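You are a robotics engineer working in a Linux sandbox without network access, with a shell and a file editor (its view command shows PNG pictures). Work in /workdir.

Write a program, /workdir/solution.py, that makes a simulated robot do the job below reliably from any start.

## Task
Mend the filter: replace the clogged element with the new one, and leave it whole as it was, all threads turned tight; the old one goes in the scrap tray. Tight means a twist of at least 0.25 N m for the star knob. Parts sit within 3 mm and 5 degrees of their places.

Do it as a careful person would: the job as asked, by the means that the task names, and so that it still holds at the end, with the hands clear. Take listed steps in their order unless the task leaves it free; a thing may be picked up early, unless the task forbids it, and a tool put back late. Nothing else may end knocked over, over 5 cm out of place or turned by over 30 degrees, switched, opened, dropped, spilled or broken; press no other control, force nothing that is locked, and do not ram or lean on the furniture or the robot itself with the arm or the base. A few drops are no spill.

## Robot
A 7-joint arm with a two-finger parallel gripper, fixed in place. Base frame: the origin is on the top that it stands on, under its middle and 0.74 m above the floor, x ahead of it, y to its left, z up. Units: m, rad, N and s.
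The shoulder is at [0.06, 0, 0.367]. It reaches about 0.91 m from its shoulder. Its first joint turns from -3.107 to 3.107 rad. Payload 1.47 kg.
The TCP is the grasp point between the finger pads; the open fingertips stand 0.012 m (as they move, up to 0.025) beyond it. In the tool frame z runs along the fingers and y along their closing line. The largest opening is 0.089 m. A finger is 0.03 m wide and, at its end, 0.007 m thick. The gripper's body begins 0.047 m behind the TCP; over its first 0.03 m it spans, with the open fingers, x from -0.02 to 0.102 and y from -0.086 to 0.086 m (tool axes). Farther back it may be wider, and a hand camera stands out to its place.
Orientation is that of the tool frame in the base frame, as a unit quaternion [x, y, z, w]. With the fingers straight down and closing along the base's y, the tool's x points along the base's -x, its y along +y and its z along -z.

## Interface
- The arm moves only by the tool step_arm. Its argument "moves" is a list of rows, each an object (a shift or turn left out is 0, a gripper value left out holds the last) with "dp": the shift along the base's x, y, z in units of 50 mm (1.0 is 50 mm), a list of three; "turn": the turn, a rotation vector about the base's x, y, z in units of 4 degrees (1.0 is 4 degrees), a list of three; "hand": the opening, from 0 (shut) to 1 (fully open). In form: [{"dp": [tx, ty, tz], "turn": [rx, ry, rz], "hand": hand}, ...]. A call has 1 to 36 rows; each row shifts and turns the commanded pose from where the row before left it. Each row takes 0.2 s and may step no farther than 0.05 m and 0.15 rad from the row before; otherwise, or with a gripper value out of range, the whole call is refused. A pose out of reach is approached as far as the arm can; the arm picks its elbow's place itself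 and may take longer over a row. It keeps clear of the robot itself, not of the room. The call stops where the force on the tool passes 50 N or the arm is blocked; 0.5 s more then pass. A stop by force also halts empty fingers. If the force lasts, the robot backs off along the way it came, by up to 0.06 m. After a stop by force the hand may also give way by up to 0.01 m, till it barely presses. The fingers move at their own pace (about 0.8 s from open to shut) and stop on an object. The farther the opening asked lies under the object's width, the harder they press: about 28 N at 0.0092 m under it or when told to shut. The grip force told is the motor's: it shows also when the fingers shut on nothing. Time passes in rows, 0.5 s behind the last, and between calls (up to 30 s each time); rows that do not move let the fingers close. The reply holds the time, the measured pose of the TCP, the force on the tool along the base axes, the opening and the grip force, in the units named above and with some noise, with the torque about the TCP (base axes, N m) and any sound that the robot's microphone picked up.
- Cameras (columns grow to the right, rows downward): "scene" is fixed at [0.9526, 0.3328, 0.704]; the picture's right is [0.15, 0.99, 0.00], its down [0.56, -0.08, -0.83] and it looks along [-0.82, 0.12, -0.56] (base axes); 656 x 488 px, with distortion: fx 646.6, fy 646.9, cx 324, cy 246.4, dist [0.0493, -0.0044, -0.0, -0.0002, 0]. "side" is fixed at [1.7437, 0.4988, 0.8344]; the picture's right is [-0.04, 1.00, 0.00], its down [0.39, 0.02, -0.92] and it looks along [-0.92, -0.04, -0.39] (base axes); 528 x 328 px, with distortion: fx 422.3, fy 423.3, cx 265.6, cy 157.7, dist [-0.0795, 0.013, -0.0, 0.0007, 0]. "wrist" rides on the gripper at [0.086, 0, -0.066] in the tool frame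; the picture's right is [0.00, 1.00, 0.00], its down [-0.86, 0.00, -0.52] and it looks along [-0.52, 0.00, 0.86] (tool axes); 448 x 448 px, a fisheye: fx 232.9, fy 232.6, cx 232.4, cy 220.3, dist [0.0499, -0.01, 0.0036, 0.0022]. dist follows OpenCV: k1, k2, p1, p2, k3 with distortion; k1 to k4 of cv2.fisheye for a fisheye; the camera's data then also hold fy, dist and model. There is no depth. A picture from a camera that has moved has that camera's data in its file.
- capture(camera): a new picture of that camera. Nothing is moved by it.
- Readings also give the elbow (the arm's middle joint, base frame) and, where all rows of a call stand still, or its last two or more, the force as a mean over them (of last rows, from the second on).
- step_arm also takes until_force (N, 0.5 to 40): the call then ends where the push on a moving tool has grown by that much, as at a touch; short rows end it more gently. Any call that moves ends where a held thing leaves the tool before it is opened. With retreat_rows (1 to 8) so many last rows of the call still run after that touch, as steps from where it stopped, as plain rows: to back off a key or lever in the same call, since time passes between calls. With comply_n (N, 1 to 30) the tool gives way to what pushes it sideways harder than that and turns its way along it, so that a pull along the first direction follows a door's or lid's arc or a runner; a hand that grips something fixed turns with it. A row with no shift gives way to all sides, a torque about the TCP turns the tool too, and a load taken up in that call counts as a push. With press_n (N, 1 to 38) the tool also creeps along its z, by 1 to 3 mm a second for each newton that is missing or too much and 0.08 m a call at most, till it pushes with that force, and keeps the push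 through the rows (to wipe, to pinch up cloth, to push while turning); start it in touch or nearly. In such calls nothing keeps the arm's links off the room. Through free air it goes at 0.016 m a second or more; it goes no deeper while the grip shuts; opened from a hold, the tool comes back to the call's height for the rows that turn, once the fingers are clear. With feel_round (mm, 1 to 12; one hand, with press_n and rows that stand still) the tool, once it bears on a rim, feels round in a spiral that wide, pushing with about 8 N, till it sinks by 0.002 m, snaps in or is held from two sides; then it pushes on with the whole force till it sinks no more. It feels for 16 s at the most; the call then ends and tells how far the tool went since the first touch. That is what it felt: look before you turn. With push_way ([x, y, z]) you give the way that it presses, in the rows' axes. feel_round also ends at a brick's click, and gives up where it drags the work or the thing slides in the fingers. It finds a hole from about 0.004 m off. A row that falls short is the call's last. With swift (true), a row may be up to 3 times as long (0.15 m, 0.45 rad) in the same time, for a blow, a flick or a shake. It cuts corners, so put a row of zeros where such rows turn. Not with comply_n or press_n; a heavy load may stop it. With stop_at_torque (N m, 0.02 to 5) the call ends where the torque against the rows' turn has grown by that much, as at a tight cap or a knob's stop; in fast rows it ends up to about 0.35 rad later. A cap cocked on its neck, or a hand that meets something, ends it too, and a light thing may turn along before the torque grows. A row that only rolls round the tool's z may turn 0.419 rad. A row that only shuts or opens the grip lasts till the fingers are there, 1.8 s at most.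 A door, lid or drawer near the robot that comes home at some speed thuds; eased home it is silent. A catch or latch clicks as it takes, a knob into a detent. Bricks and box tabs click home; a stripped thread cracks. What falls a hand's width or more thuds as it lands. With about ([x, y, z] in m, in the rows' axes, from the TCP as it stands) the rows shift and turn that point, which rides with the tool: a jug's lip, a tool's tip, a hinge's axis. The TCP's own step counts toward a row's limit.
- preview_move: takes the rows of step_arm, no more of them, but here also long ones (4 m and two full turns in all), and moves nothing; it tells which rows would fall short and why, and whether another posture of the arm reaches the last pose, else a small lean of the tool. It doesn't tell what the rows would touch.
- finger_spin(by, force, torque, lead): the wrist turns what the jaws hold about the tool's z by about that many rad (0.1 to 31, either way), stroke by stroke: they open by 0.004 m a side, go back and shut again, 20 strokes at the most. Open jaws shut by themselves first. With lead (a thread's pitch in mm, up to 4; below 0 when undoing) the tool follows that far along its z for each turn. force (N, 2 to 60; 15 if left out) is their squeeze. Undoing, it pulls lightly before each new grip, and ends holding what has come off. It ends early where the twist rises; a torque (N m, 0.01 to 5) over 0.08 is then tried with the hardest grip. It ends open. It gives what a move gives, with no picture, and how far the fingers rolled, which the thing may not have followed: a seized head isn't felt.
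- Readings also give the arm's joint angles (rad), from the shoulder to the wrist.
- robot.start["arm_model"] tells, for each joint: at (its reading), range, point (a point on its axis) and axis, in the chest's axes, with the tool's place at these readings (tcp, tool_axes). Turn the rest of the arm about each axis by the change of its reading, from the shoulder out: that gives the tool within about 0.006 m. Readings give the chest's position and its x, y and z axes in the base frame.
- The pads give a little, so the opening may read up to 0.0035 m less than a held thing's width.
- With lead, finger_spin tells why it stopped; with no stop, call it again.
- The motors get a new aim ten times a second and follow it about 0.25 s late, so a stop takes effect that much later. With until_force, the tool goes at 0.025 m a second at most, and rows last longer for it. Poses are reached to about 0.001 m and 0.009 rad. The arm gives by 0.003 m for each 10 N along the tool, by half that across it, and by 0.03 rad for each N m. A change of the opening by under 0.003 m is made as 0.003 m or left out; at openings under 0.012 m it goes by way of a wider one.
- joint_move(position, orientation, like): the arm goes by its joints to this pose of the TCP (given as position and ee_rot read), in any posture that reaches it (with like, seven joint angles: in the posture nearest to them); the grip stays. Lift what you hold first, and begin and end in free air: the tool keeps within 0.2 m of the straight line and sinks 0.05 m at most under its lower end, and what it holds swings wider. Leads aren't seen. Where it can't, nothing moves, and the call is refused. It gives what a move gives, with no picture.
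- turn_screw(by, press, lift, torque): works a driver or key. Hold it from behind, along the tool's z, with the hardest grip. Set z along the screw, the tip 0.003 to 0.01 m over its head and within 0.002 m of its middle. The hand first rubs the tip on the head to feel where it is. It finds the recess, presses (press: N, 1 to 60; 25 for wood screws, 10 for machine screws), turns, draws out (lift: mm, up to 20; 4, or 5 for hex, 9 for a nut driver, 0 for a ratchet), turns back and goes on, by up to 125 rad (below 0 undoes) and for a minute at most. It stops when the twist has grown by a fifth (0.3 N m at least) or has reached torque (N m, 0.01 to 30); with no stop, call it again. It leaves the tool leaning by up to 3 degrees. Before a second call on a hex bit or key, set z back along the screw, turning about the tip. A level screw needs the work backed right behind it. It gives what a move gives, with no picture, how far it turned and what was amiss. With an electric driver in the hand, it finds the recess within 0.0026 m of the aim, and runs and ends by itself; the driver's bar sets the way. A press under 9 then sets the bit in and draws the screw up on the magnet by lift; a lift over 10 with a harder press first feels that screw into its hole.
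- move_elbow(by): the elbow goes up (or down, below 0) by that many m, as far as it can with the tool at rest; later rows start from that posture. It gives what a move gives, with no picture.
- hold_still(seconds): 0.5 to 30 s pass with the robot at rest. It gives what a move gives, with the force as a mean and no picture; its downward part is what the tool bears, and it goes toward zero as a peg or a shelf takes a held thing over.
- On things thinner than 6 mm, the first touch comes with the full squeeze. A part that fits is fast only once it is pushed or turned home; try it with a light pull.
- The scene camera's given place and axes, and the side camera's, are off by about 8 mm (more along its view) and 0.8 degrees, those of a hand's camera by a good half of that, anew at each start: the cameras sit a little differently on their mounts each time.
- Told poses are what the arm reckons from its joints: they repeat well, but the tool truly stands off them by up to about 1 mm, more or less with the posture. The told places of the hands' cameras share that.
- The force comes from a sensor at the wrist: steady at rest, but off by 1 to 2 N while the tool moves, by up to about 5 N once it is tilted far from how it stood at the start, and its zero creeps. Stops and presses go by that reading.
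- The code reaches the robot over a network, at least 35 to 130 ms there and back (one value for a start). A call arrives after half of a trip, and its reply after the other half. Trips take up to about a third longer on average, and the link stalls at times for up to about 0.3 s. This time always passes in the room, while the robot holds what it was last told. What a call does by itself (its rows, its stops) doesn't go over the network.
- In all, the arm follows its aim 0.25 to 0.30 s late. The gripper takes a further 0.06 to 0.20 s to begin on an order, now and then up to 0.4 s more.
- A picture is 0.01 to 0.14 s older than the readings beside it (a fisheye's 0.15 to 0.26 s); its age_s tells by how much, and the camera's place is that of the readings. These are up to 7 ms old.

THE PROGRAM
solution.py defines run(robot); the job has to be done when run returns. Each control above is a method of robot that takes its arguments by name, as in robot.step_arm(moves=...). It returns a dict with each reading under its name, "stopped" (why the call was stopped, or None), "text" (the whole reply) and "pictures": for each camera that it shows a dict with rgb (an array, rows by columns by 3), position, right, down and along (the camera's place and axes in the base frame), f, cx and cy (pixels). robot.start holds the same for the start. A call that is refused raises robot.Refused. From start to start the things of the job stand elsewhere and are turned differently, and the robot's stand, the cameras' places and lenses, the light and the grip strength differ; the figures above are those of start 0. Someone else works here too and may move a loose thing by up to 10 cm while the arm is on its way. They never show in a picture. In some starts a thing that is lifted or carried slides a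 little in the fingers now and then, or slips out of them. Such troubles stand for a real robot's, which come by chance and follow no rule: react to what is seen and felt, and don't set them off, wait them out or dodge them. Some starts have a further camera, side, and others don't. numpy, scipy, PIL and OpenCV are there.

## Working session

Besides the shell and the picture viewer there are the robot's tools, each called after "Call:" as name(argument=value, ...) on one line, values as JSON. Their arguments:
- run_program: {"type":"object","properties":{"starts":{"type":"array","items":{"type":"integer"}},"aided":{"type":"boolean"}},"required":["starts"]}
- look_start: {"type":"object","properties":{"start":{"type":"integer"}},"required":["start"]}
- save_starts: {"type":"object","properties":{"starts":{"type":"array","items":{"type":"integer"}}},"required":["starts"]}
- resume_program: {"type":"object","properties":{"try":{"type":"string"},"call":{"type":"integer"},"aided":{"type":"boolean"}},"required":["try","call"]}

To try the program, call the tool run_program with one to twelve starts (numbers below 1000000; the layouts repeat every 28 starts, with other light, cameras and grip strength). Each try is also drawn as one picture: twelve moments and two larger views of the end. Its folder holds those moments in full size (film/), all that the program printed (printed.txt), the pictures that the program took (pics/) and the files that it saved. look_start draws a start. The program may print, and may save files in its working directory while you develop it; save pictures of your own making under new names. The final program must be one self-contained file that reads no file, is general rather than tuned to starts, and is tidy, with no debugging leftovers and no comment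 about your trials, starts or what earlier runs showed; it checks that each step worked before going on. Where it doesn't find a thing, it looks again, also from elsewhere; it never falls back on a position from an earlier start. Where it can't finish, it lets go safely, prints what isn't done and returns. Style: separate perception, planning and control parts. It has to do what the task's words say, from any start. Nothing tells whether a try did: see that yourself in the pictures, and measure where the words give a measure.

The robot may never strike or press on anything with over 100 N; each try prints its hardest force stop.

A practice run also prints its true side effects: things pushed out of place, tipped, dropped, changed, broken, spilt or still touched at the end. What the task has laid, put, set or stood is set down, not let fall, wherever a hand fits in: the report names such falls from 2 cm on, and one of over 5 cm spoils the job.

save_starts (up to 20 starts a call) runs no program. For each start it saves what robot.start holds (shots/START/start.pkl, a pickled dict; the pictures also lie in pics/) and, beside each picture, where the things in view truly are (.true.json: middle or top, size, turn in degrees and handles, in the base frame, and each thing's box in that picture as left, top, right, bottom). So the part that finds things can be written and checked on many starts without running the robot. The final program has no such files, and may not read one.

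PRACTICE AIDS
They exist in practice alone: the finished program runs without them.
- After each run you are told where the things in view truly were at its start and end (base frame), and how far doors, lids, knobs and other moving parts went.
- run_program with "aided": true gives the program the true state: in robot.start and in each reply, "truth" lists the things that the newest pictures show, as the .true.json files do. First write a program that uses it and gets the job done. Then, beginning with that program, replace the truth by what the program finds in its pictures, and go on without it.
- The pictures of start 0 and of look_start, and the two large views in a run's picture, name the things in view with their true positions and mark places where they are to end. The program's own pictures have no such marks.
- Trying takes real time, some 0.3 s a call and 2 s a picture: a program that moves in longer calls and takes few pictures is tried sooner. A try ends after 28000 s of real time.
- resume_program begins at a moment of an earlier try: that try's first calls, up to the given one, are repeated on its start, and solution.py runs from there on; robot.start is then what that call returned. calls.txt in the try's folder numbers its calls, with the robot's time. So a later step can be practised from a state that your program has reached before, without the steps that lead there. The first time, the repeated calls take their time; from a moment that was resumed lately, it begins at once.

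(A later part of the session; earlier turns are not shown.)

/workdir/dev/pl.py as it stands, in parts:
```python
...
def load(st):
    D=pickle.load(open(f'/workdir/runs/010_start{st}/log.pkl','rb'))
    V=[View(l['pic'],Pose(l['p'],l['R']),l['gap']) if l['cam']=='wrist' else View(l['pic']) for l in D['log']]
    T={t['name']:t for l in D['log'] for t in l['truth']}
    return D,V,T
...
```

View /workdir/start0/pics/000_scene.png

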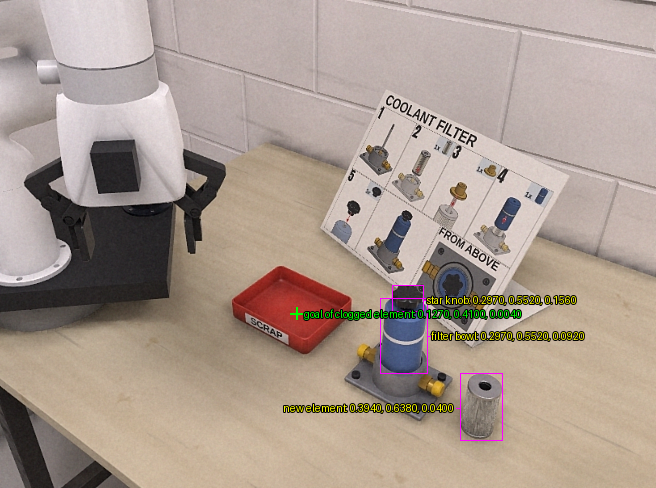

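View /workdir/card.png

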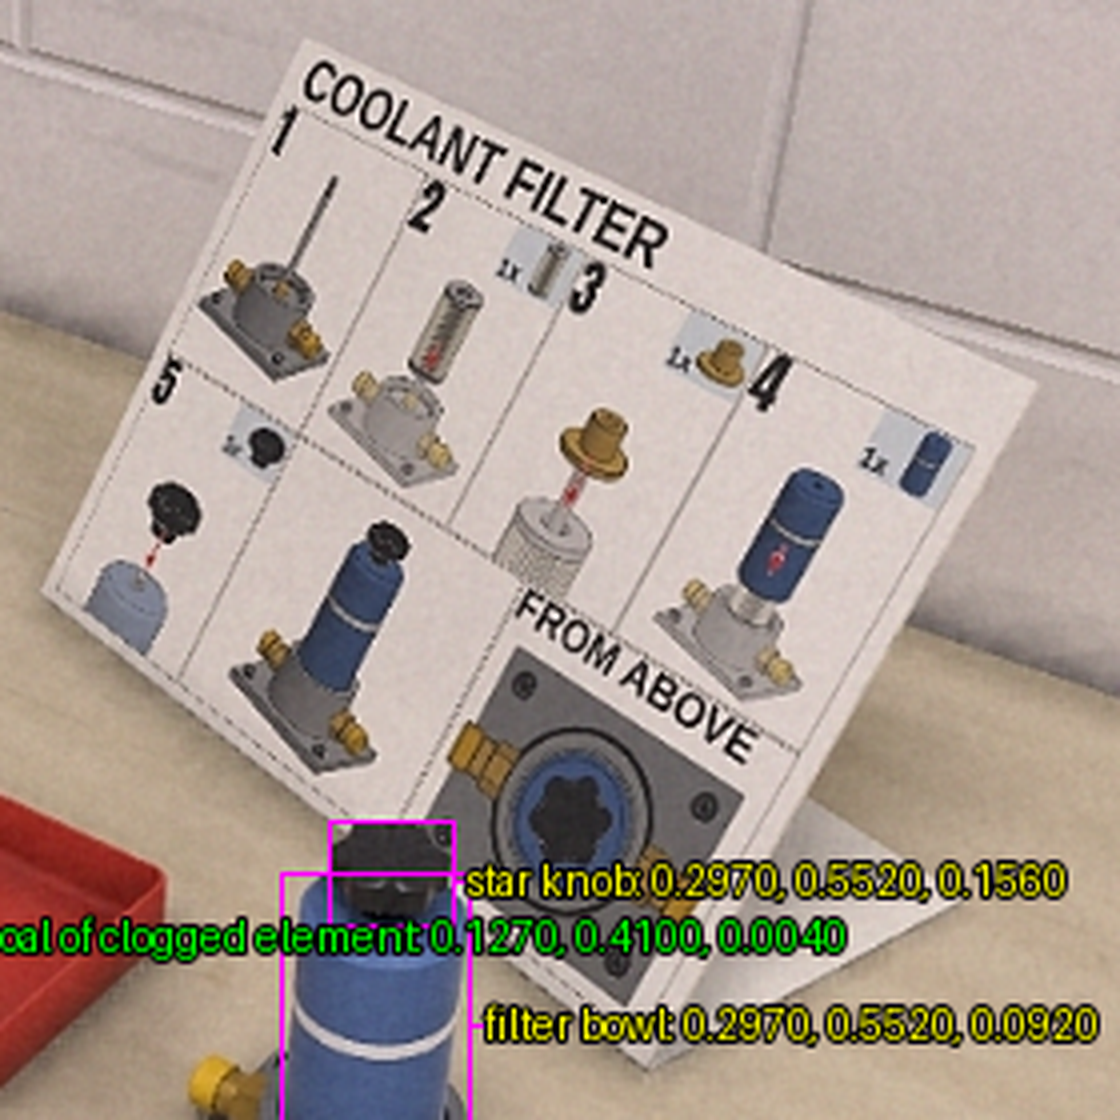

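```bash
cd /workdir; cat dev/t6.py; cat shots/0/pics/*scene.true.json | head -120; nproc; free -g; cat runs/005_start0/printed.txt | cut -c1-220 | head -120
```

```text
exec(open('/workdir/dev/pl.py').read())
for i in range(1):
    s=pickle.load(open(f'shots/{i}/start.pkl','rb')); T={t['name']:t for f in glob.glob(f'shots/{i}/pics/*.true.json') for t in json.load(open(f))['things']}
    t=time.time(); c=find_filter([View(s['pictures']['scene'])]); print(i,[int(np.linalg.norm(p[:2]-T['filter bowl']['centre'][:2])*1e3) for p in c][:2],end='; ')
print('%.1fs'%(time.time()-t)); ims=[]
for st in STS:
    D,V,T=load(st); W=[v for v in V if v.fisheye]; c=np.array(T['filter bowl']['centre'][:2]); t=time.time()
    c0=find_filter(V[:4],c+[0.02,0.02],0.1)[0]
    e,kp,q=calibrate(W,c0); t1=time.time()
    ch=BenchMap(V[:5],kp.p); lf=ch.leaflet(); t2=time.time(); b=Bench(at(kp.p,0),ch,lf); tray=find_tray(V[:5],kp.p,0.5); t3=time.time()
    el=find_standing(NEW,V[:5],kp.p,0.45,b.hidden); L=T['coolant filter leaflet']
    print(st,(c0[:2]-c)*1e3,'%.2f'%q,'leaf',None if lf is None else ((lf.to_outer([0,0.0965,0])[:2]-L['centre'][:2])*1e3,round(np.degrees(wrap(lf.yaw-np.radians(L['yaw']))))),'tray',(tray.p[:2]-T['scrap tray'].get('centre',T['scrap tray'].get('top'))[:2])*1e3,round(np.degrees(wrap(tray.yaw-np.radians(T['scrap tray']['yaw']),np.pi))),'el',None if el is None else (el.p[:2]-T['new element']['centre'][:2])*1e3,np.diff([t,t1,t2,t3,time.time()]))
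    ims.append((np.stack([ch.wood,ch.paper,(b.distance(ch.points+0.005*UP)<0.003)*1.],-1)*255).astype(np.uint8))
show(ims,5)
{"time_s": 0.0, "things": [{"name": "new element", "centre": [0.394, 0.638, 0.04], "size": [0.044, 0.044, 0.08], "yaw": 67.0, "tilt": 0, "foot_top_z": [0.0, 0.08], "box": [460, 373, 502, 440]}, {"name": "filter bowl", "centre": [0.297, 0.552, 0.092], "size": [0.058, 0.058, 0.104], "yaw": 45.0, "tilt": 0, "foot_top_z": [0.04, 0.144], "box": [380, 298, 427, 373]}, {"name": "star knob", "centre": [0.297, 0.552, 0.156], "size": [0.04, 0.04, 0.024], "yaw": 45.0, "tilt": 0, "foot_top_z": [0.144, 0.169], "box": [392, 285, 423, 311]}, {"name": "scrap tray", "top": [0.127, 0.41, 0.004], "size": [0.154, 0.124], "yaw": 45.0}]}2
               total        used        free      shared  buff/cache   available
Mem:               3           0           3           0           0           3
Swap:              0           0           0
 t 192.6 p [0.2974, 0.5511, 0.2232] yaw -112.8 F [0.1, 0.3, -0.1] T [-0.05, 0.01, -0.01] gap 0.0392 27.6 q [0.476, 0.752, 0.915, 1.583, -0.637, 1.127, -2.773] stop None []
step t 195.6 p [0.2978, 0.5528, 0.261] yaw 158.6 F [0.4, 0.4, -0.2] T [-0.05, 0.06, -0.01] gap 0.0392 27.8 q [0.651, 0.593, 0.667, 1.548, -0.393, 1.131, -1.367] stop None []
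step t 198.7 p [0.2962, 0.5511, 0.2596] yaw 67.0 F [0.4, 0.4, -0.5] T [-0.06, 0.06, -0.02] gap 0.0392 28.1 q [0.857, 0.525, 0.389, 1.566, -0.215, 1.094, 0.127] stop None []
step t 200.3 p [0.3964, 0.4325, 0.2596] yaw 66.8 F [-0.2, 0.8, -0.3] T [-0.12, -0.03, -0.01] gap 0.0392 28.1 q [0.595, 0.34, 0.353, 1.824, -0.134, 1.002, -0.164] stop None []
step t 202.3 p [0.3975, 0.4314, 0.04] yaw 66.7 F [-0.2, 0.0, -0.6] T [-0.01, -0.04, -0.01] gap 0.0392 27.4 q [0.679, 0.761, 0.23, 1.88, -0.311, 0.536, -0.049] stop None []
step t 204.4 p [0.3973, 0.4318, 0.0266] yaw 66.7 F [0.5, 0.1, -0.2] T [-0.01, 0.05, -0.01] gap 0.0392 27.7 q [0.688, 0.796, 0.22, 1.866, -0.318, 0.515, -0.042] stop stopped in row 7: the force on the tool changed by as m
contact_force: [0.5, 0.1, -0.2] | torque: [-0.01, 0.05, -0.01] | finger_gap: 0.0392 | grasp_force: 27.7 | joints allow a turn about the tool's z of: [3.84, -3.491] | stopped in row 7: the force on the tool changed by as 
     {'name': 'new element', 'centre': [0.394, 0.638, 0.04], 'size': [0.044, 0.044, 0.08], 'yaw': 67.0, 'tilt': 0, 'foot_top_z': [0.0, 0.08]}
     {'name': 'filter bowl', 'centre': [0.297, 0.552, 0.092], 'size': [0.058, 0.058, 0.104], 'yaw': 45.0, 'tilt': 0, 'foot_top_z': [0.04, 0.144]}
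     {'name': 'star knob', 'centre': [0.397, 0.432, 0.012], 'size': [0.04, 0.04, 0.024], 'yaw': -133.0, 'tilt': 0, 'foot_top_z': [0.0, 0.025]}
hand t 205.8 p [0.3973, 0.4318, 0.0266] yaw 66.7 F [0.5, 0.2, -0.3] T [-0.02, 0.07, -0.01] gap 0.0716 0.2 q [0.688, 0.796, 0.22, 1.866, -0.318, 0.515, -0.042] stop None []
step t 207.0 p [0.3976, 0.4317, 0.1065] yaw 66.7 F [0.7, 0.4, -0.3] T [-0.07, 0.1, 0.0] gap 0.0716 0.1 q [0.639, 0.607, 0.283, 1.911, -0.262, 0.658, -0.08] stop None []
     {'name': 'new element', 'centre': [0.394, 0.638, 0.04], 'size': [0.044, 0.044, 0.08], 'yaw': 67.0, 'tilt': 0, 'foot_top_z': [0.0, 0.08]}
     {'name': 'filter bowl', 'centre': [0.297, 0.552, 0.092], 'size': [0.058, 0.058, 0.104], 'yaw': 45.0, 'tilt': 0, 'foot_top_z': [0.04, 0.144]}
     {'name': 'star knob', 'centre': [0.397, 0.432, 0.012], 'size': [0.04, 0.04, 0.024], 'yaw': -133.0, 'tilt': 0, 'foot_top_z': [0.0, 0.025]}
step t 208.6 p [0.3972, 0.4313, 0.2407] yaw 66.7 F [-0.1, -0.3, 0.0] T [0.03, -0.01, -0.01] gap 0.0884 0.1 q [0.585, 0.367, 0.36, 1.848, -0.154, 0.955, -0.152] stop None []
step t 210.2 p [0.2961, 0.5525, 0.2397] yaw 66.6 F [0.5, -0.1, -0.3] T [0.0, 0.07, -0.01] gap 0.0884 0.0 q [0.85, 0.555, 0.398, 1.581, -0.236, 1.056, 0.15] stop None []
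step t 211.4 p [0.2978, 0.5527, 0.1901] yaw 66.6 F [0.3, 0.1, 0.1] T [0.0, 0.03, 0.0] gap 0.0884 0.0 q [0.86, 0.623, 0.377, 1.623, -0.267, 0.949, 0.168] stop None []
step t 214.4 p [0.2968, 0.5517, 0.1342] yaw 67.2 F [0.2, 0.3, -0.2] T [-0.04, 0.03, -0.01] gap 0.0884 0.1 q [0.876, 0.712, 0.349, 1.651, -0.307, 0.836, 0.183] stop None []
hand t 216.6 p [0.2969, 0.5517, 0.1346] yaw 67.0 F [0.1, 0.2, -0.3] T [0.0, 0.02, -0.01] gap 0.058 28.0 q [0.876, 0.71, 0.349, 1.651, -0.305, 0.836, 0.183] stop None []
step t 218.4 p [0.2968, 0.5511, 0.1546] yaw 67.2 F [0.0, 0.1, -2.2] T [-0.02, 0.0, -0.01] gap 0.058 27.5 q [0.867, 0.674, 0.361, 1.651, -0.291, 0.873, 0.175] stop None []
     {'name': 'new element', 'centre': [0.394, 0.638, 0.04], 'size': [0.044, 0.044, 0.08], 'yaw': 67.0, 'tilt': 0, 'foot_top_z': [0.0, 0.08]}
     {'name': 'filter bowl', 'centre': [0.297, 0.551, 0.112], 'size': [0.058, 0.058, 0.104], 'yaw': 45.0, 'tilt': 0, 'foot_top_z': [0.06, 0.164]}
     {'name': 'star knob', 'centre': [0.397, 0.432, 0.012], 'size': [0.04, 0.04, 0.024], 'yaw': -133.0, 'tilt': 0, 'foot_top_z': [0.0, 0.025]}
step t 220.8 p [0.2969, 0.5508, 0.2743] yaw 67.0 F [0.0, 0.1, -2.1] T [-0.01, 0.0, -0.01] gap 0.058 28.1 q [0.845, 0.517, 0.408, 1.536, -0.218, 1.138, 0.129] stop None []
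     {'name': 'new element', 'centre': [0.394, 0.638, 0.04], 'size': [0.044, 0.044, 0.08], 'yaw': 67.0, 'tilt': 0, 'foot_top_z': [0.0, 0.08]}
     {'name': 'brass end cap', 'centre': [0.297, 0.552, 0.13], 'size': [0.038, 0.038, 0.019], 'yaw': 45.0, 'tilt': 0, 'foot_top_z': [0.12, 0.139]}
     {'name': 'filter bowl', 'centre': [0.297, 0.551, 0.232], 'size': [0.058, 0.058, 0.104], 'yaw': 45.0, 'tilt': 0, 'foot_top_z': [0.18, 0.284]}
     {'name': 'star knob', 'centre': [0.397, 0.432, 0.012], 'size': [0.04, 0.04, 0.024], 'yaw': -133.0, 'tilt': 0, 'foot_top_z': [0.0, 0.025]}
     {'name': 'clogged element', 'centre': [0.297, 0.552, 0.08], 'size': [0.044, 0.044, 0.08], 'yaw': 45.0, 'tilt': 0, 'foot_top_z': [0.04, 0.12]}
     {'name': 'new element', 'centre': [0.394, 0.638, 0.04], 'size': [0.044, 0.044, 0.08], 'yaw': 67.0, 'tilt': 0, 'foot_top_z': [0.0, 0.08]}
     {'name': 'brass end cap', 'centre': [0.297, 0.552, 0.13], 'size': [0.038, 0.038, 0.019], 'yaw': 45.0, 'tilt': 0, 'foot_top_z': [0.12, 0.139]}
     {'name': 'filter bowl', 'centre': [0.297, 0.551, 0.232], 'size': [0.058, 0.058, 0.104], 'yaw': 45.0, 'tilt': 0, 'foot_top_z': [0.18, 0.284]}
     {'name': 'star knob', 'centre': [0.397, 0.432, 0.012], 'size': [0.04, 0.04, 0.024], 'yaw': -133.0, 'tilt': 0, 'foot_top_z': [0.0, 0.025]}
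     {'name': 'clogged element', 'centre': [0.297, 0.552, 0.08], 'size': [0.044, 0.044, 0.08], 'yaw': 45.0, 'tilt': 0, 'foot_top_z': [0.04, 0.12]}
step t 222.7 p [0.2763, 0.3823, 0.2742] yaw 66.6 F [-0.1, 0.2, -1.9] T [-0.04, -0.03, -0.01] gap 0.058 28.1 q [0.632, -0.042, 0.421, 2.244, 0.021, 0.934, -0.122] stop None []
step t 224.3 p [0.2771, 0.3824, 0.1058] yaw 66.7 F [0.3, 0.5, -2.4] T [-0.08, 0.05, -0.01] gap 0.058 27.7 q [0.688, 0.353, 0.342, 2.356, -0.265, 0.463, 0.084] stop None []
step t 226.2 p [0.278, 0.383, 0.0944] yaw 66.7 F [0.4, -0.3, 0.0] T [0.03, 0.02, 0.0] gap 0.058 27.7 q [0.702, 0.387, 0.323, 2.351, -0.29, 0.435, 0.103] stop stopped in row 6: the force on the tool changed by as much as 
     {'name': 'new element', 'centre': [0.394, 0.638, 0.04], 'size': [0.044, 0.044, 0.08], 'yaw': 67.0, 'tilt': 0, 'foot_top_z': [0.0, 0.08]}
     {'name': 'brass end cap', 'centre': [0.297, 0.552, 0.13], 'size': [0.038, 0.038, 0.019], 'yaw': 45.0, 'tilt': 0, 'foot_top_z': [0.12, 0.139]}
     {'name': 'filter bowl', 'centre': [0.278, 0.383, 0.052], 'size': [0.058, 0.058, 0.104], 'yaw': 45.0, 'tilt': 0, 'foot_top_z': [0.0, 0.104]}
     {'name': 'star knob', 'centre': [0.397, 0.432, 0.012], 'size': [0.04, 0.04, 0.024], 'yaw': -133.0, 'tilt': 0, 'foot_top_z': [0.0, 0.025]}
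     {'name': 'clogged element', 'centre': [0.297, 0.552, 0.08], 'size': [0.044, 0.044, 0.08], 'yaw': 45.0, 'tilt': 0, 'foot_top_z': [0.04, 0.12]}
hand t 227.8 p [0.2777, 0.3819, 0.0943] yaw 66.7 F [0.1, 0.0, 0.0] T [-0.01, 0.01, 0.0] gap 0.0884 0.0 q [0.7, 0.386, 0.323, 2.353, -0.291, 0.435, 0.103] stop None []
step t 228.8 p [0.2768, 0.3821, 0.1737] yaw 66.7 F [0.2, 0.1, -0.5] T [-0.02, 0.03, 0.0] gap 0.0884 0.0 q [0.621, 0.166, 0.431, 2.353, -0.117, 0.639, -0.021] stop None []
     {'name': 'new element', 'centre': [0.394, 0.638, 0.04], 'size': [0.044, 0.044, 0.08], 'yaw': 67.0, 'tilt': 0, 'foot_top_z': [0.0, 0.08]}
     {'name': 'brass end cap', 'centre': [0.297, 0.552, 0.13], 'size': [0.038, 0.038, 0.019], 'yaw': 45.0, 'tilt': 0, 'foot_top_z': [0.12, 0.139]}
     {'name': 'filter bowl', 'centre': [0.277, 0.383, 0.052], 'size': [0.058, 0.058, 0.104], 'yaw': 45.0, 'tilt': 0, 'foot_top_z': [0.0, 0.104]}
     {'name': 'star knob', 'centre': [0.397, 0.432, 0.012], 'size': [0.04, 0.04, 0.024], 'yaw': -133.0, 'tilt': 0, 'foot_top_z': [0.0, 0.025]}
     {'name': 'clogged element', 'centre': [0.297, 0.552, 0.08], 'size': [0.044, 0.044, 0.08], 'yaw': 45.0, 'tilt': 0, 'foot_top_z': [0.04, 0.12]}
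step t 230.0 p [0.2774, 0.3816, 0.241] yaw 66.7 F [0.1, 0.0, -0.6] T [-0.02, 0.01, 0.0] gap 0.0884 0.0 q [0.6, 0.017, 0.452, 2.286, -0.007, 0.841, -0.106] stop None []
step t 231.5 p [0.297, 0.5527, 0.2394] yaw 66.6 F [0.1, -0.2, -0.5] T [0.04, 0.01, -0.01] gap 0.0884 0.0 q [0.822, 0.569, 0.436, 1.569, -0.267, 1.07, 0.166] stop None []
     {'name': 'new element', 'centre': [0.394, 0.638, 0.04], 'size': [0.044, 0.044, 0.08], 'yaw': 67.0, 'tilt': 0, 'foot_top_z': [0.0, 0.08]}
     {'name': 'brass end cap', 'centre': [0.297, 0.552, 0.13], 'size': [0.038, 0.038, 0.019], 'yaw': 45.0, 'tilt': 0, 'foot_top_z': [0.12, 0.139]}
     {'name': 'filter bowl', 'centre': [0.277, 0.383, 0.052], 'size': [0.058, 0.058, 0.104], 'yaw': 45.0, 'tilt': 0, 'foot_top_z': [0.0, 0.104]}
     {'name': 'star knob', 'centre': [0.397, 0.432, 0.012], 'size': [0.04, 0.04, 0.024], 'yaw': -133.0, 'tilt': 0, 'foot_top_z': [0.0, 0.025]}
     {'name': 'clogged element', 'centre': [0.297, 0.552, 0.08], 'size': [0.044, 0.044, 0.08], 'yaw': 45.0, 'tilt': 0, 'foot_top_z': [0.04, 0.12]}
step t 232.8 p [0.2971, 0.5519, 0.1799] yaw 67.2 F [0.2, 0.2, -0.2] T [-0.03, 0.05, -0.01] gap 0.0884 0.0 q [0.829, 0.639, 0.412, 1.642, -0.305, 0.922, 0.182] stop None []
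     {'name': 'new element', 'centre': [0.394, 0.638, 0.04], 'size': [0.044, 0.044, 0.08], 'yaw': 67.0, 'tilt': 0, 'foot_top_z': [0.0, 0.08]}
     {'name': 'brass end cap', 'centre': [0.297, 0.552, 0.13], 'size': [0.038, 0.038, 0.019], 'yaw': 45.0, 'tilt': 0, 'foot_top_z': [0.12, 0.139]}
     {'name': 'filter bowl', 'centre': [0.277, 0.383, 0.052], 'size': [0.058, 0.058, 0.104], 'yaw': 45.0, 'tilt': 0, 'foot_top_z': [0.0, 0.104]}
     {'name': 'star knob', 'centre': [0.397, 0.432, 0.012], 'size': [0.04, 0.04, 0.024], 'yaw': -133.0, 'tilt': 0, 'foot_top_z': [0.0, 0.025]}
     {'name': 'clogged element', 'centre': [0.297, 0.552, 0.08], 'size': [0.044, 0.044, 0.08], 'yaw': 45.0, 'tilt': 0, 'foot_top_z': [0.04, 0.12]}
     {'name': 'new element', 'centre': [0.394, 0.638, 0.04], 'size': [0.044, 0.044, 0.08], 'yaw': 67.0, 'tilt': 0, 'foot_top_z': [0.0, 0.08]}
     {'name': 'brass end cap', 'centre': [0.297, 0.552, 0.13], 'size': [0.038, 0.038, 0.019], 'yaw': 45.0, 'tilt': 0, 'foot_top_z': [0.12, 0.139]}
     {'name': 'filter bowl', 'centre': [0.277, 0.383, 0.052], 'size': [0.058, 0.058, 0.104], 'yaw': 45.0, 'tilt': 0, 'foot_top_z': [0.0, 0.104]}
     {'name': 'star knob', 'centre': [0.397, 0.432, 0.012], 'size': [0.04, 0.04, 0.024], 'yaw': -133.0, 'tilt': 0, 'foot_top_z': [0.0, 0.025]}
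     {'name': 'clogged element', 'centre': [0.297, 0.552, 0.08], 'size': [0.044, 0.044, 0.08], 'yaw': 45.0, 'tilt': 0, 'foot_top_z': [0.04, 0.12]}
```

```bash
cd /workdir; for r in 006_start0 007_start0; do echo == $r; grep -v "^     " runs/$r/printed.txt | cut -c1-170 | head -50; done
```

```text
== 006_start0
 234.0 [0.2974, 0.5519, 0.1801] 67 F [0.3, 0.2, -0.1] [-0.04, 0.04, -0.01] 0.0884 0.1 mean force: [0.29, 0.26, -0.13]
step 235.5 [0.2973, 0.5526, 0.1484] 67 F [0.4, -0.1, 0.3] [0.02, 0.05, -0.01] 0.0444 0.0 
hand 237.1 [0.2972, 0.5521, 0.1497] 67 F [0.5, 1.6, 2.1] [0.01, 0.04, -0.01] 0.0196 28.2 mean force: [0.21, 0.79, 1.41]
step 238.9 [0.2972, 0.5523, 0.1574] 67 F [0.7, 0.8, -1.3] [0.02, 0.02, -0.01] 0.0196 27.9 
step 240.5 [0.2963, 0.5521, 0.1977] 67 F [-0.1, -0.1, -1.0] [0.02, -0.02, -0.01] 0.0196 27.3 
step 242.2 [0.4571, 0.5127, 0.2002] 67 F [-0.3, 0.5, -0.6] [-0.07, -0.03, -0.02] 0.0196 27.7 
step 243.8 [0.4576, 0.5113, 0.0398] 67 F [-0.1, 0.0, -1.5] [-0.02, 0.0, -0.01] 0.0196 28.2 
step 245.6 [0.4582, 0.5117, 0.0297] 67 F [0.3, 0.5, 0.0] [-0.02, 0.0, -0.02] 0.0196 28.0 stopped in row 6: the force on the tool changed by as much as was asked; the comm
hand 247.1 [0.4582, 0.5117, 0.0297] 67 F [0.1, 0.3, -0.1] [-0.04, 0.01, -0.01] 0.0528 0.1 mean force: [0.16, 0.27, -0.04]
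step 248.3 [0.4578, 0.5116, 0.0895] 67 F [0.1, 0.2, -0.1] [-0.02, 0.02, -0.01] 0.0528 0.2 
step 249.9 [0.4572, 0.5115, 0.2007] 67 F [0.3, 0.4, -0.1] [-0.08, 0.03, -0.01] 0.0888 0.1 
step 251.5 [0.296, 0.5518, 0.1995] 67 F [0.4, 0.0, -0.1] [-0.01, 0.06, 0.0] 0.0888 0.1 
step 255.7 [0.2976, 0.5517, 0.1147] 67 F [0.1, 0.0, 0.0] [-0.01, 0.0, -0.01] 0.0888 0.1 
hand 257.9 [0.2974, 0.5516, 0.1143] 67 F [0.1, 0.2, 0.0] [-0.03, 0.02, -0.01] 0.0432 27.8 mean force: [0.12, 0.22, -0.14]
step 260.1 [0.2973, 0.5524, 0.1357] 67 F [0.0, -0.2, -0.5] [0.03, 0.0, -0.01] 0.0432 27.5 
step 262.5 [0.2969, 0.5516, 0.2552] 67 F [0.3, 0.0, -1.0] [0.01, 0.04, -0.01] 0.0432 28.1 
step 264.4 [0.127, 0.4095, 0.2489] 67 F [-0.5, -0.5, -1.0] [0.05, -0.07, -0.03] 0.0432 27.5 
step 265.9 [0.127, 0.4112, 0.0917] 67 F [0.1, -0.2, -1.1] [0.03, 0.02, -0.02] 0.0428 26.0 
step 267.8 [0.1269, 0.411, 0.0787] 67 F [0.1, 0.0, 0.4] [0.03, 0.01, -0.01] 0.0428 26.2 stopped in row 6: the force on the tool changed by as much as was asked; the comma
hand 269.4 [0.1269, 0.4109, 0.0786] 67 F [0.0, -0.2, 0.1] [0.03, 0.0, -0.01] 0.0884 0.0 mean force: [0.1, -0.07, 0.18]
step 270.8 [0.1271, 0.4105, 0.2389] 67 F [0.1, 0.3, -0.2] [-0.04, 0.0, -0.01] 0.0884 0.0 
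step 272.6 [0.2974, 0.553, 0.2394] 67 F [0.0, 0.2, -0.3] [-0.01, 0.01, 0.0] 0.0884 0.0 
step 273.8 [0.2979, 0.552, 0.1607] 67 F [0.3, 0.4, 0.2] [-0.06, 0.05, -0.01] 0.0884 0.1 
step 275.3 [0.2661, 0.4815, 0.1291] 67 F [-0.2, 0.3, -0.1] [-0.06, -0.03, -0.01] 0.0884 0.0 
step 276.6 [0.2667, 0.4812, 0.1995] 67 F [0.1, 0.3, -0.4] [-0.05, 0.02, -0.01] 0.0884 0.0 
step 278.7 [0.3945, 0.6368, 0.2001] 67 F [0.3, 0.2, -0.7] [-0.04, 0.04, -0.02] 0.0884 0.1 
step 279.9 [0.394, 0.6395, 0.1206] 67 F [-0.1, -0.1, -0.1] [0.01, -0.02, 0.01] 0.0884 0.1 
step 281.1 [0.3936, 0.6391, 0.0757] 67 F [0.3, 0.5, -0.1] [-0.07, 0.03, -0.02] 0.0884 0.0 
hand 283.1 [0.3937, 0.6383, 0.0748] 67 F [-0.1, 0.0, -0.2] [-0.01, -0.01, -0.01] 0.044 27.7 mean force: [-0.01, -0.07, -0.22]
step 284.8 [0.3927, 0.6362, 0.2127] 67 F [0.0, 0.0, 0.0] [-0.02, -0.01, -0.02] 0.044 27.9 out of reach, approached as far as the arm can: row 4 (row 4: the arm is stretch
step 286.4 [0.2976, 0.552, 0.2456] 67 F [0.4, 0.7, -0.6] [-0.11, 0.05, -0.01] 0.044 28.2 
step 291.6 [0.2969, 0.5523, 0.1346] 67 F [0.3, -0.1, -1.0] [-0.01, 0.05, -0.02] 0.044 27.5 
step 294.2 [0.2972, 0.5516, 0.1146] 67 F [0.0, -0.5, 0.1] [-0.04, 0.06, -0.01] 0.044 27.5 stopped in row 9: the force on the tool changed by as much as was asked; the com
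== 007_start0
 295.1 [0.2977, 0.553, 0.115] 67 F [-0.1, 0.2, -0.2] [-0.02, 0.0, -0.01] 0.0428 25.1 mean force: [-0.04, -0.03, -0.14]
hand 296.4 [0.2976, 0.5536, 0.1148] 67 F [0.0, -0.2, -0.3] [0.02, 0.0, 0.0] 0.0712 0.1 mean force: [0.03, -0.12, -0.15]
step 297.6 [0.2976, 0.5515, 0.2003] 67 F [0.1, 0.0, -0.1] [0.0, 0.01, -0.02] 0.0712 0.1 
step 299.0 [0.4565, 0.5118, 0.1994] 67 F [-0.1, 0.1, 0.0] [0.01, -0.01, -0.01] 0.04 0.0 
step 300.7 [0.4579, 0.5095, 0.0601] 66 F [-0.3, 0.2, -0.3] [-0.03, -0.03, -0.01] 0.04 0.1 
step 301.6 [0.4577, 0.5108, 0.0298] 67 F [-0.6, -0.4, -0.5] [0.05, -0.09, -0.02] 0.04 0.0 
step 302.5 [0.4581, 0.5107, 0.029] 67 F [-0.1, 0.2, 0.0] [-0.03, -0.01, -0.01] 0.04 0.1 
hand 303.8 [0.4584, 0.5109, 0.0297] 67 F [-0.1, -0.7, 2.7] [-0.04, 0.02, 0.0] 0.0196 27.5 mean force: [0.01, -0.14, 1.29]
step 305.4 [0.4568, 0.5108, 0.1992] 66 F [0.1, 0.4, -0.9] [-0.06, 0.02, -0.01] 0.0196 27.6 
step 307.0 [0.2978, 0.555, 0.1903] 67 F [-0.1, 0.2, -0.6] [-0.03, -0.01, -0.01] 0.0196 27.9 
step 307.9 [0.2983, 0.5549, 0.1901] 67 F [0.1, 0.1, -0.6] [-0.01, 0.03, -0.01] 0.0196 28.6 
step 309.7 [0.2988, 0.555, 0.1818] 67 F [0.0, -0.2, 0.3] [-0.01, 0.02, -0.01] 0.0196 28.0 stopped in row 5: the force on the tool changed by as much as was asked; the com
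step 310.7 [0.2984, 0.5546, 0.1894] 67 F [-0.1, -0.1, -0.9] [0.01, -0.03, -0.01] 0.0196 28.4 
step 311.5 [0.2982, 0.5547, 0.1907] 67 F [-0.3, -0.3, -0.9] [0.06, -0.05, -0.01] 0.0196 28.0 
step 312.4 [0.2975, 0.553, 0.19] 67 F [0.0, -0.1, -0.8] [0.02, 0.0, -0.01] 0.0196 27.9 
step 316.3 [0.298, 0.553, 0.1494] 67 F [-0.1, -0.3, 0.7] [-0.04, -0.01, -0.01] 0.0196 27.6 stopped in row 15: the force on the tool changed by as much as was asked; the c
step 318.1 [0.2974, 0.5525, 0.1902] 67 F [0.1, -0.2, -0.9] [0.02, 0.01, -0.02] 0.0196 28.1 
step 319.0 [0.2976, 0.5538, 0.1901] 67 F [-0.1, 0.1, -0.8] [-0.02, -0.02, -0.02] 0.0196 28.0 
step 319.9 [0.2973, 0.5526, 0.19] 67 F [0.2, 0.2, -0.8] [-0.03, 0.04, -0.02] 0.0196 28.2 
step 323.8 [0.2974, 0.5528, 0.1495] 67 F [0.2, -0.4, 0.5] [-0.02, 0.06, -0.01] 0.0196 28.1 stopped in row 15: the force on the tool changed by as much as was asked; the c
hand 325.2 [0.2974, 0.5528, 0.1494] 67 F [0.1, 0.0, -0.1] [-0.01, 0.02, -0.02] 0.0448 0.0 mean force: [0.21, -0.04, 0.0]
step 326.4 [0.2969, 0.552, 0.2005] 66 F [0.3, 0.4, -0.4] [-0.06, 0.05, -0.01] 0.0448 0.1 
step 328.0 [0.277, 0.3824, 0.1994] 67 F [0.3, -0.3, -0.1] [0.02, 0.04, -0.01] 0.0888 0.2 
step 329.3 [0.2777, 0.3828, 0.0943] 67 F [0.5, -0.4, 0.1] [0.04, 0.08, -0.01] 0.0888 0.1 
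step 330.2 [0.2762, 0.3826, 0.0944] 66 F [-0.1, 0.2, 0.3] [-0.04, -0.01, -0.01] 0.0888 0.2 
hand 331.9 [0.2764, 0.3828, 0.0946] 66 F [-0.3, -0.8, 2.9] [-0.05, 0.06, 0.01] 0.058 27.4 mean force: [-0.08, -0.38, 1.82]
step 333.6 [0.277, 0.3837, 0.2691] 67 F [-0.1, -0.1, -1.4] [0.01, -0.01, -0.02] 0.058 27.5 
step 335.0 [0.2994, 0.5552, 0.2603] 67 F [0.2, 0.2, -1.6] [-0.02, 0.02, -0.01] 0.058 27.7 
step 336.1 [0.2971, 0.5539, 0.2595] 67 F [-0.3, 0.2, -1.7] [-0.04, -0.04, -0.01] 0.058 27.4 
step 341.8 [0.2976, 0.5544, 0.1465] 67 F [0.3, 0.0, -1.8] [-0.01, 0.04, -0.01] 0.058 28.2 stopped in row 25: the force on the tool changed by as much as was asked; the co
step 343.9 [0.2973, 0.5539, 0.259] 67 F [0.5, 0.4, -1.7] [-0.07, 0.06, 0.0] 0.058 27.3 
step 344.8 [0.2977, 0.554, 0.261] 66 F [0.2, 0.1, -2.1] [-0.01, 0.02, -0.02] 0.058 27.7 
step 345.7 [0.2975, 0.5532, 0.26] 67 F [0.1, 0.3, -1.9] [-0.05, 0.02, -0.02] 0.058 28.3 
step 351.4 [0.2975, 0.5536, 0.1451] 67 F [0.4, 0.2, -1.8] [-0.03, 0.06, -0.01] 0.058 27.7 stopped in row 25: the force on the tool changed by as much as was asked; the co
hand 353.0 [0.2975, 0.5536, 0.1452] 67 F [0.2, 0.0, -0.3] [-0.01, 0.03, -0.01] 0.0884 0.2 mean force: [0.23, 0.12, -0.64]
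step 354.2 [0.2966, 0.5519, 0.221] 67 F [0.1, 0.2, -0.2] [-0.05, 0.02, -0.01] 0.0884 0.2 
step 356.0 [0.3976, 0.4315, 0.2183] 67 F [0.3, 0.2, -0.3] [-0.03, 0.05, -0.01] 0.0624 0.0 
step 357.5 [0.3971, 0.4333, 0.061] 67 F [0.3, 0.5, -0.5] [-0.08, 0.02, -0.01] 0.0624 0.0 
step 358.3 [0.3974, 0.4309, 0.0259] 67 F [-0.5, 0.6, 0.1] [-0.1, -0.07, 0.01] 0.0624 0.0 
step 359.2 [0.396, 0.4315, 0.0252] 67 F [0.2, 0.4, -0.3] [-0.06, 0.03, -0.01] 0.0624 0.0 
hand 360.7 [0.3963, 0.4321, 0.0256] 66 F [-0.1, 0.3, -0.2] [-0.06, -0.03, -0.01] 0.0 23.5 mean force: [0.02, 0.34, -0.16]
step 362.5 [0.3967, 0.432, 0.22] 67 F [0.1, 0.1, -0.6] [-0.02, 0.02, 0.0] 0.0 22.3 
step 363.9 [0.298, 0.5519, 0.1899] 67 F [0.1, 0.1, -0.2] [-0.02, 0.0, -0.01] 0.0 22.7 
step 364.8 [0.2962, 0.5518, 0.1897] 67 F [0.5, 0.1, 0.0] [-0.03, 0.09, -0.02] 0.0 22.6 
```

```bash
cd /workdir; echo == 004; grep -v "^     " runs/004_start0/printed.txt | cut -c1-300 | head -30; echo == 009;  cut -c1-200 runs/009_start0/printed.txt | head -30; python3 -c "
import pickle
s=pickle.load(open('shots/0/start.pkl','rb'))
print(s.keys()); print(s['arm_model']); print(s['text'][:1500])
"
```

```text
== 004
 t 158.4 p [0.2973, 0.5516, 0.1765] yaw -113.1 F [0.2, 0.6, -0.2] T [-0.09, 0.03, -0.01] gap 0.0576 0.1 q [0.504, 0.806, 0.852, 1.618, -0.675, 1.031, -2.747] stop None []
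contact_force: [0.4, 0.1, -0.7] | torque: [-0.02, 0.05, -0.01] | finger_gap: 0.0392 | grasp_force: 27.9 | fingers rolled: -6.283 | strokes: 3 | stopped: it has come off its thread and is still held
 t 190.3 p [0.2971, 0.5511, 0.1832] yaw -112.8 F [0.4, 0.1, -0.7] T [-0.02, 0.05, -0.01] gap 0.0392 27.9 q [0.494, 0.806, 0.874, 1.613, -0.684, 1.054, -2.747] stop it has come off its thread and is still held []
[{'name': 'star knob', 'centre': [0.297, 0.551, 0.169], 'size': [0.04, 0.04, 0.024], 'yaw': 47.0, 'tilt': 1, 'foot_top_z': [0.156, 0.181]}]
step t 191.4 p [0.2973, 0.5511, 0.2233] yaw -112.8 F [0.1, -0.1, 0.0] T [0.02, 0.02, -0.01] gap 0.0392 28.2 q [0.475, 0.75, 0.915, 1.583, -0.637, 1.127, -2.775] stop None []
    {'name': 'new element', 'centre': [0.394, 0.638, 0.04], 'size': [0.044, 0.044, 0.08], 'yaw': 67.0, 'tilt': 0, 'foot_top_z': [0.0, 0.08]}
    {'name': 'filter bowl', 'centre': [0.297, 0.552, 0.092], 'size': [0.058, 0.058, 0.104], 'yaw': 45.0, 'tilt': 0, 'foot_top_z': [0.04, 0.144]}
    {'name': 'star knob', 'centre': [0.297, 0.552, 0.209], 'size': [0.04, 0.04, 0.024], 'yaw': 47.0, 'tilt': 1, 'foot_top_z': [0.197, 0.222]}
    {'name': 'scrap tray', 'top': [0.127, 0.41, 0.004], 'size': [0.154, 0.124], 'yaw': 45.0}
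    {'name': 'scrap tray', 'centre': [0.127, 0.41, 0.018], 'size': [0.16, 0.13, 0.035], 'yaw': 45.0, 'tilt': 0, 'foot_top_z': [0.0, 0.035]}
    {'name': 'coolant filter leaflet', 'centre': [0.015, 0.674, 0.133], 'size': [0.42, 0.193, 0.265], 'yaw': 27.0, 'tilt': 0, 'foot_top_z': [0.0, 0.265]}
== 009
 365.5 [0.2969, 0.5522, 0.2217] 67 F [0.3, 0.3, -0.4] [-0.04, 0.05, -0.02] 0.0 22.4 mean force: [0.31, 0.37, -0.36]
 367.0 [0.2983, 0.4189, 0.2] 77 F [-0.4, -0.2, 0.0] [0.03, -0.04, -0.01] 0.0 22.6 
step 368.9 [0.2979, 0.4193, 0.0601] 77 F [0.2, 0.1, -0.4] [-0.02, 0.03, -0.02] 0.0616 0.1 mean force: [0.32, 0.47, -0.64]
step 370.3 [0.2978, 0.4191, 0.024] 77 F [-0.2, 0.2, 0.0] [-0.02, -0.03, -0.01] 0.0616 0.0 mean force: [0.1, 0.47, -0.68]
hand 371.7 [0.2974, 0.4185, 0.0246] 77 F [-0.5, 0.4, 0.9] [-0.07, 0.05, -0.02] 0.0 22.5 mean force: [-0.28, 0.15, 1.07]
step 373.7 [0.2982, 0.419, 0.2001] 77 F [0.1, 0.4, 0.1] [-0.06, 0.01, -0.01] 0.0 22.5 mean force: [-0.19, 0.06, 0.5]
step 377.8 [0.2969, 0.5525, 0.19] -163 F [0.2, 0.1, 0.0] [-0.01, 0.02, -0.01] 0.0 22.5 mean force: [0.09, 0.12, 0.07]
     star knob [0.397, 0.432, 0.012] -133.0 0 [0.0, 0.025]
step 379.9 [0.2972, 0.5532, 0.1768] -163 F [-0.2, -0.1, 1.2] [-0.09, 0.0, -0.01] 0.0 22.9 stopped in row 7: the force on the tool changed by as much as was asked; the commanded pose now lies on the ro
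     star knob [0.397, 0.432, 0.012] -133.0 0 [0.0, 0.025]
step 381.5 [0.2973, 0.5533, 0.1768] -163 F [0.0, 0.4, 2.5] [-0.1, 0.01, -0.01] 0.0 22.7 mean force: [-0.12, 0.13, 2.29]
roll 383.4 [0.2977, 0.5528, 0.1768] 77 F [0.5, 1.0, 4.0] [-0.06, -0.04, -0.02] 0.0 22.3 
roll 385.2 [0.2975, 0.553, 0.1768] -43 F [0.8, -0.3, 5.3] [-0.09, -0.04, -0.03] 0.0 22.4 
     star knob [0.397, 0.432, 0.012] -133.0 0 [0.0, 0.025]
hand 387.5 [0.297, 0.5531, 0.1769] -44 F [0.1, 0.5, -0.3] [-0.09, 0.02, -0.01] 0.0492 0.0 mean force: [0.23, 0.54, 0.41]
roll 390.4 [0.2968, 0.5534, 0.1743] -163 F [0.3, -0.4, -0.1] [0.06, 0.04, -0.03] 0.0492 0.1 
hand 391.9 [0.297, 0.5514, 0.1744] -163 F [0.1, -2.4, 0.5] [-0.07, 0.01, 0.01] 0.0076 27.9 mean force: [-0.02, -1.0, 0.36]
     star knob [0.397, 0.432, 0.012] -133.0 0 [0.0, 0.025]
roll 392.9 [0.2972, 0.5515, 0.1744] -165 F [0.5, 0.3, -0.2] [-0.12, -0.01, -0.16] 0.0076 27.8 stopped in row 2: the torque grew by the amount asked; the commanded pose is now the measured one
roll 393.8 [0.2972, 0.5515, 0.1743] -168 F [-0.1, -0.3, 0.0] [-0.09, -0.03, -0.16] 0.0076 27.8 stopped in row 2: the torque grew by the amount asked; the commanded pose is now the measured one
dict_keys(['stopped', 'text', 'time', 'position', 'ee_rot', 'contact_force', 'torque', 'finger_gap', 'grasp_force', 'joint angles', 'elbow', 'chest position', 'chest axes', 'pictures', 'arm_model'])
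{'at': [0.68085, -0.13928, -0.09809, 2.07886, -0.01466, 1.20079, -2.55167], 'range': [[-3.05433, 3.05433], [-2.02458, 2.05949], [-3.05433, 3.05433], [-0.05236, 3.15905], [-3.05433, 3.05433], [-1.65806, 3.10669], [-3.05433, 3.05433]], 'point': [[0.06, 0.0, 0.0], [0.06, 0.0, 0.0], [0.0284, -0.0256, 0.2902], [0.0718, 0.003, 0.2975], [0.3613, 0.195, 0.246], [0.3613, 0.195, 0.246], [0.4245, 0.2373, 0.1491]], 'axis': [[0.0, 0.0, 1.0], [-0.6295, 0.777, 0.0], [-0.1079, -0.0874, 0.9903], [-0.5511, 0.8343, 0.0136], [0.7754, 0.5181, -0.3611], [-0.5556, 0.8315, 0.0], [0.0005, 0.0003, -1.0]], 'slides': [False, False, False, False, False, False, False], 'tcp': [0.4246, 0.2373, -0.0007], 'tool_axes': [[-1.0, 0.0009, -0.0005], [0.0009, 1.0, 0.0003], [0.0005, 0.0003, -1.0]]}
time: 0.0
position: [0.4247, 0.2374, 0.3662]
ee_rot: [0.0, 1.0, 0.0, 0.0]
contact_force: [0.0, 0.0, 0.0]
torque: [0.0, 0.0, 0.0]
finger_gap: 0.0888
grasp_force: 0.2
joint angles: [0.681, -0.14, -0.098, 2.079, -0.014, 1.201, -2.552]
elbow: [0.072, 0.003, 0.6641]
chest position: [-0.0, 0.0, 0.3672]
chest axes: [[1.0, 0.0002, 0.0], [-0.0002, 1.0, 0.0], [0.0, 0.0, 1.0]]
```

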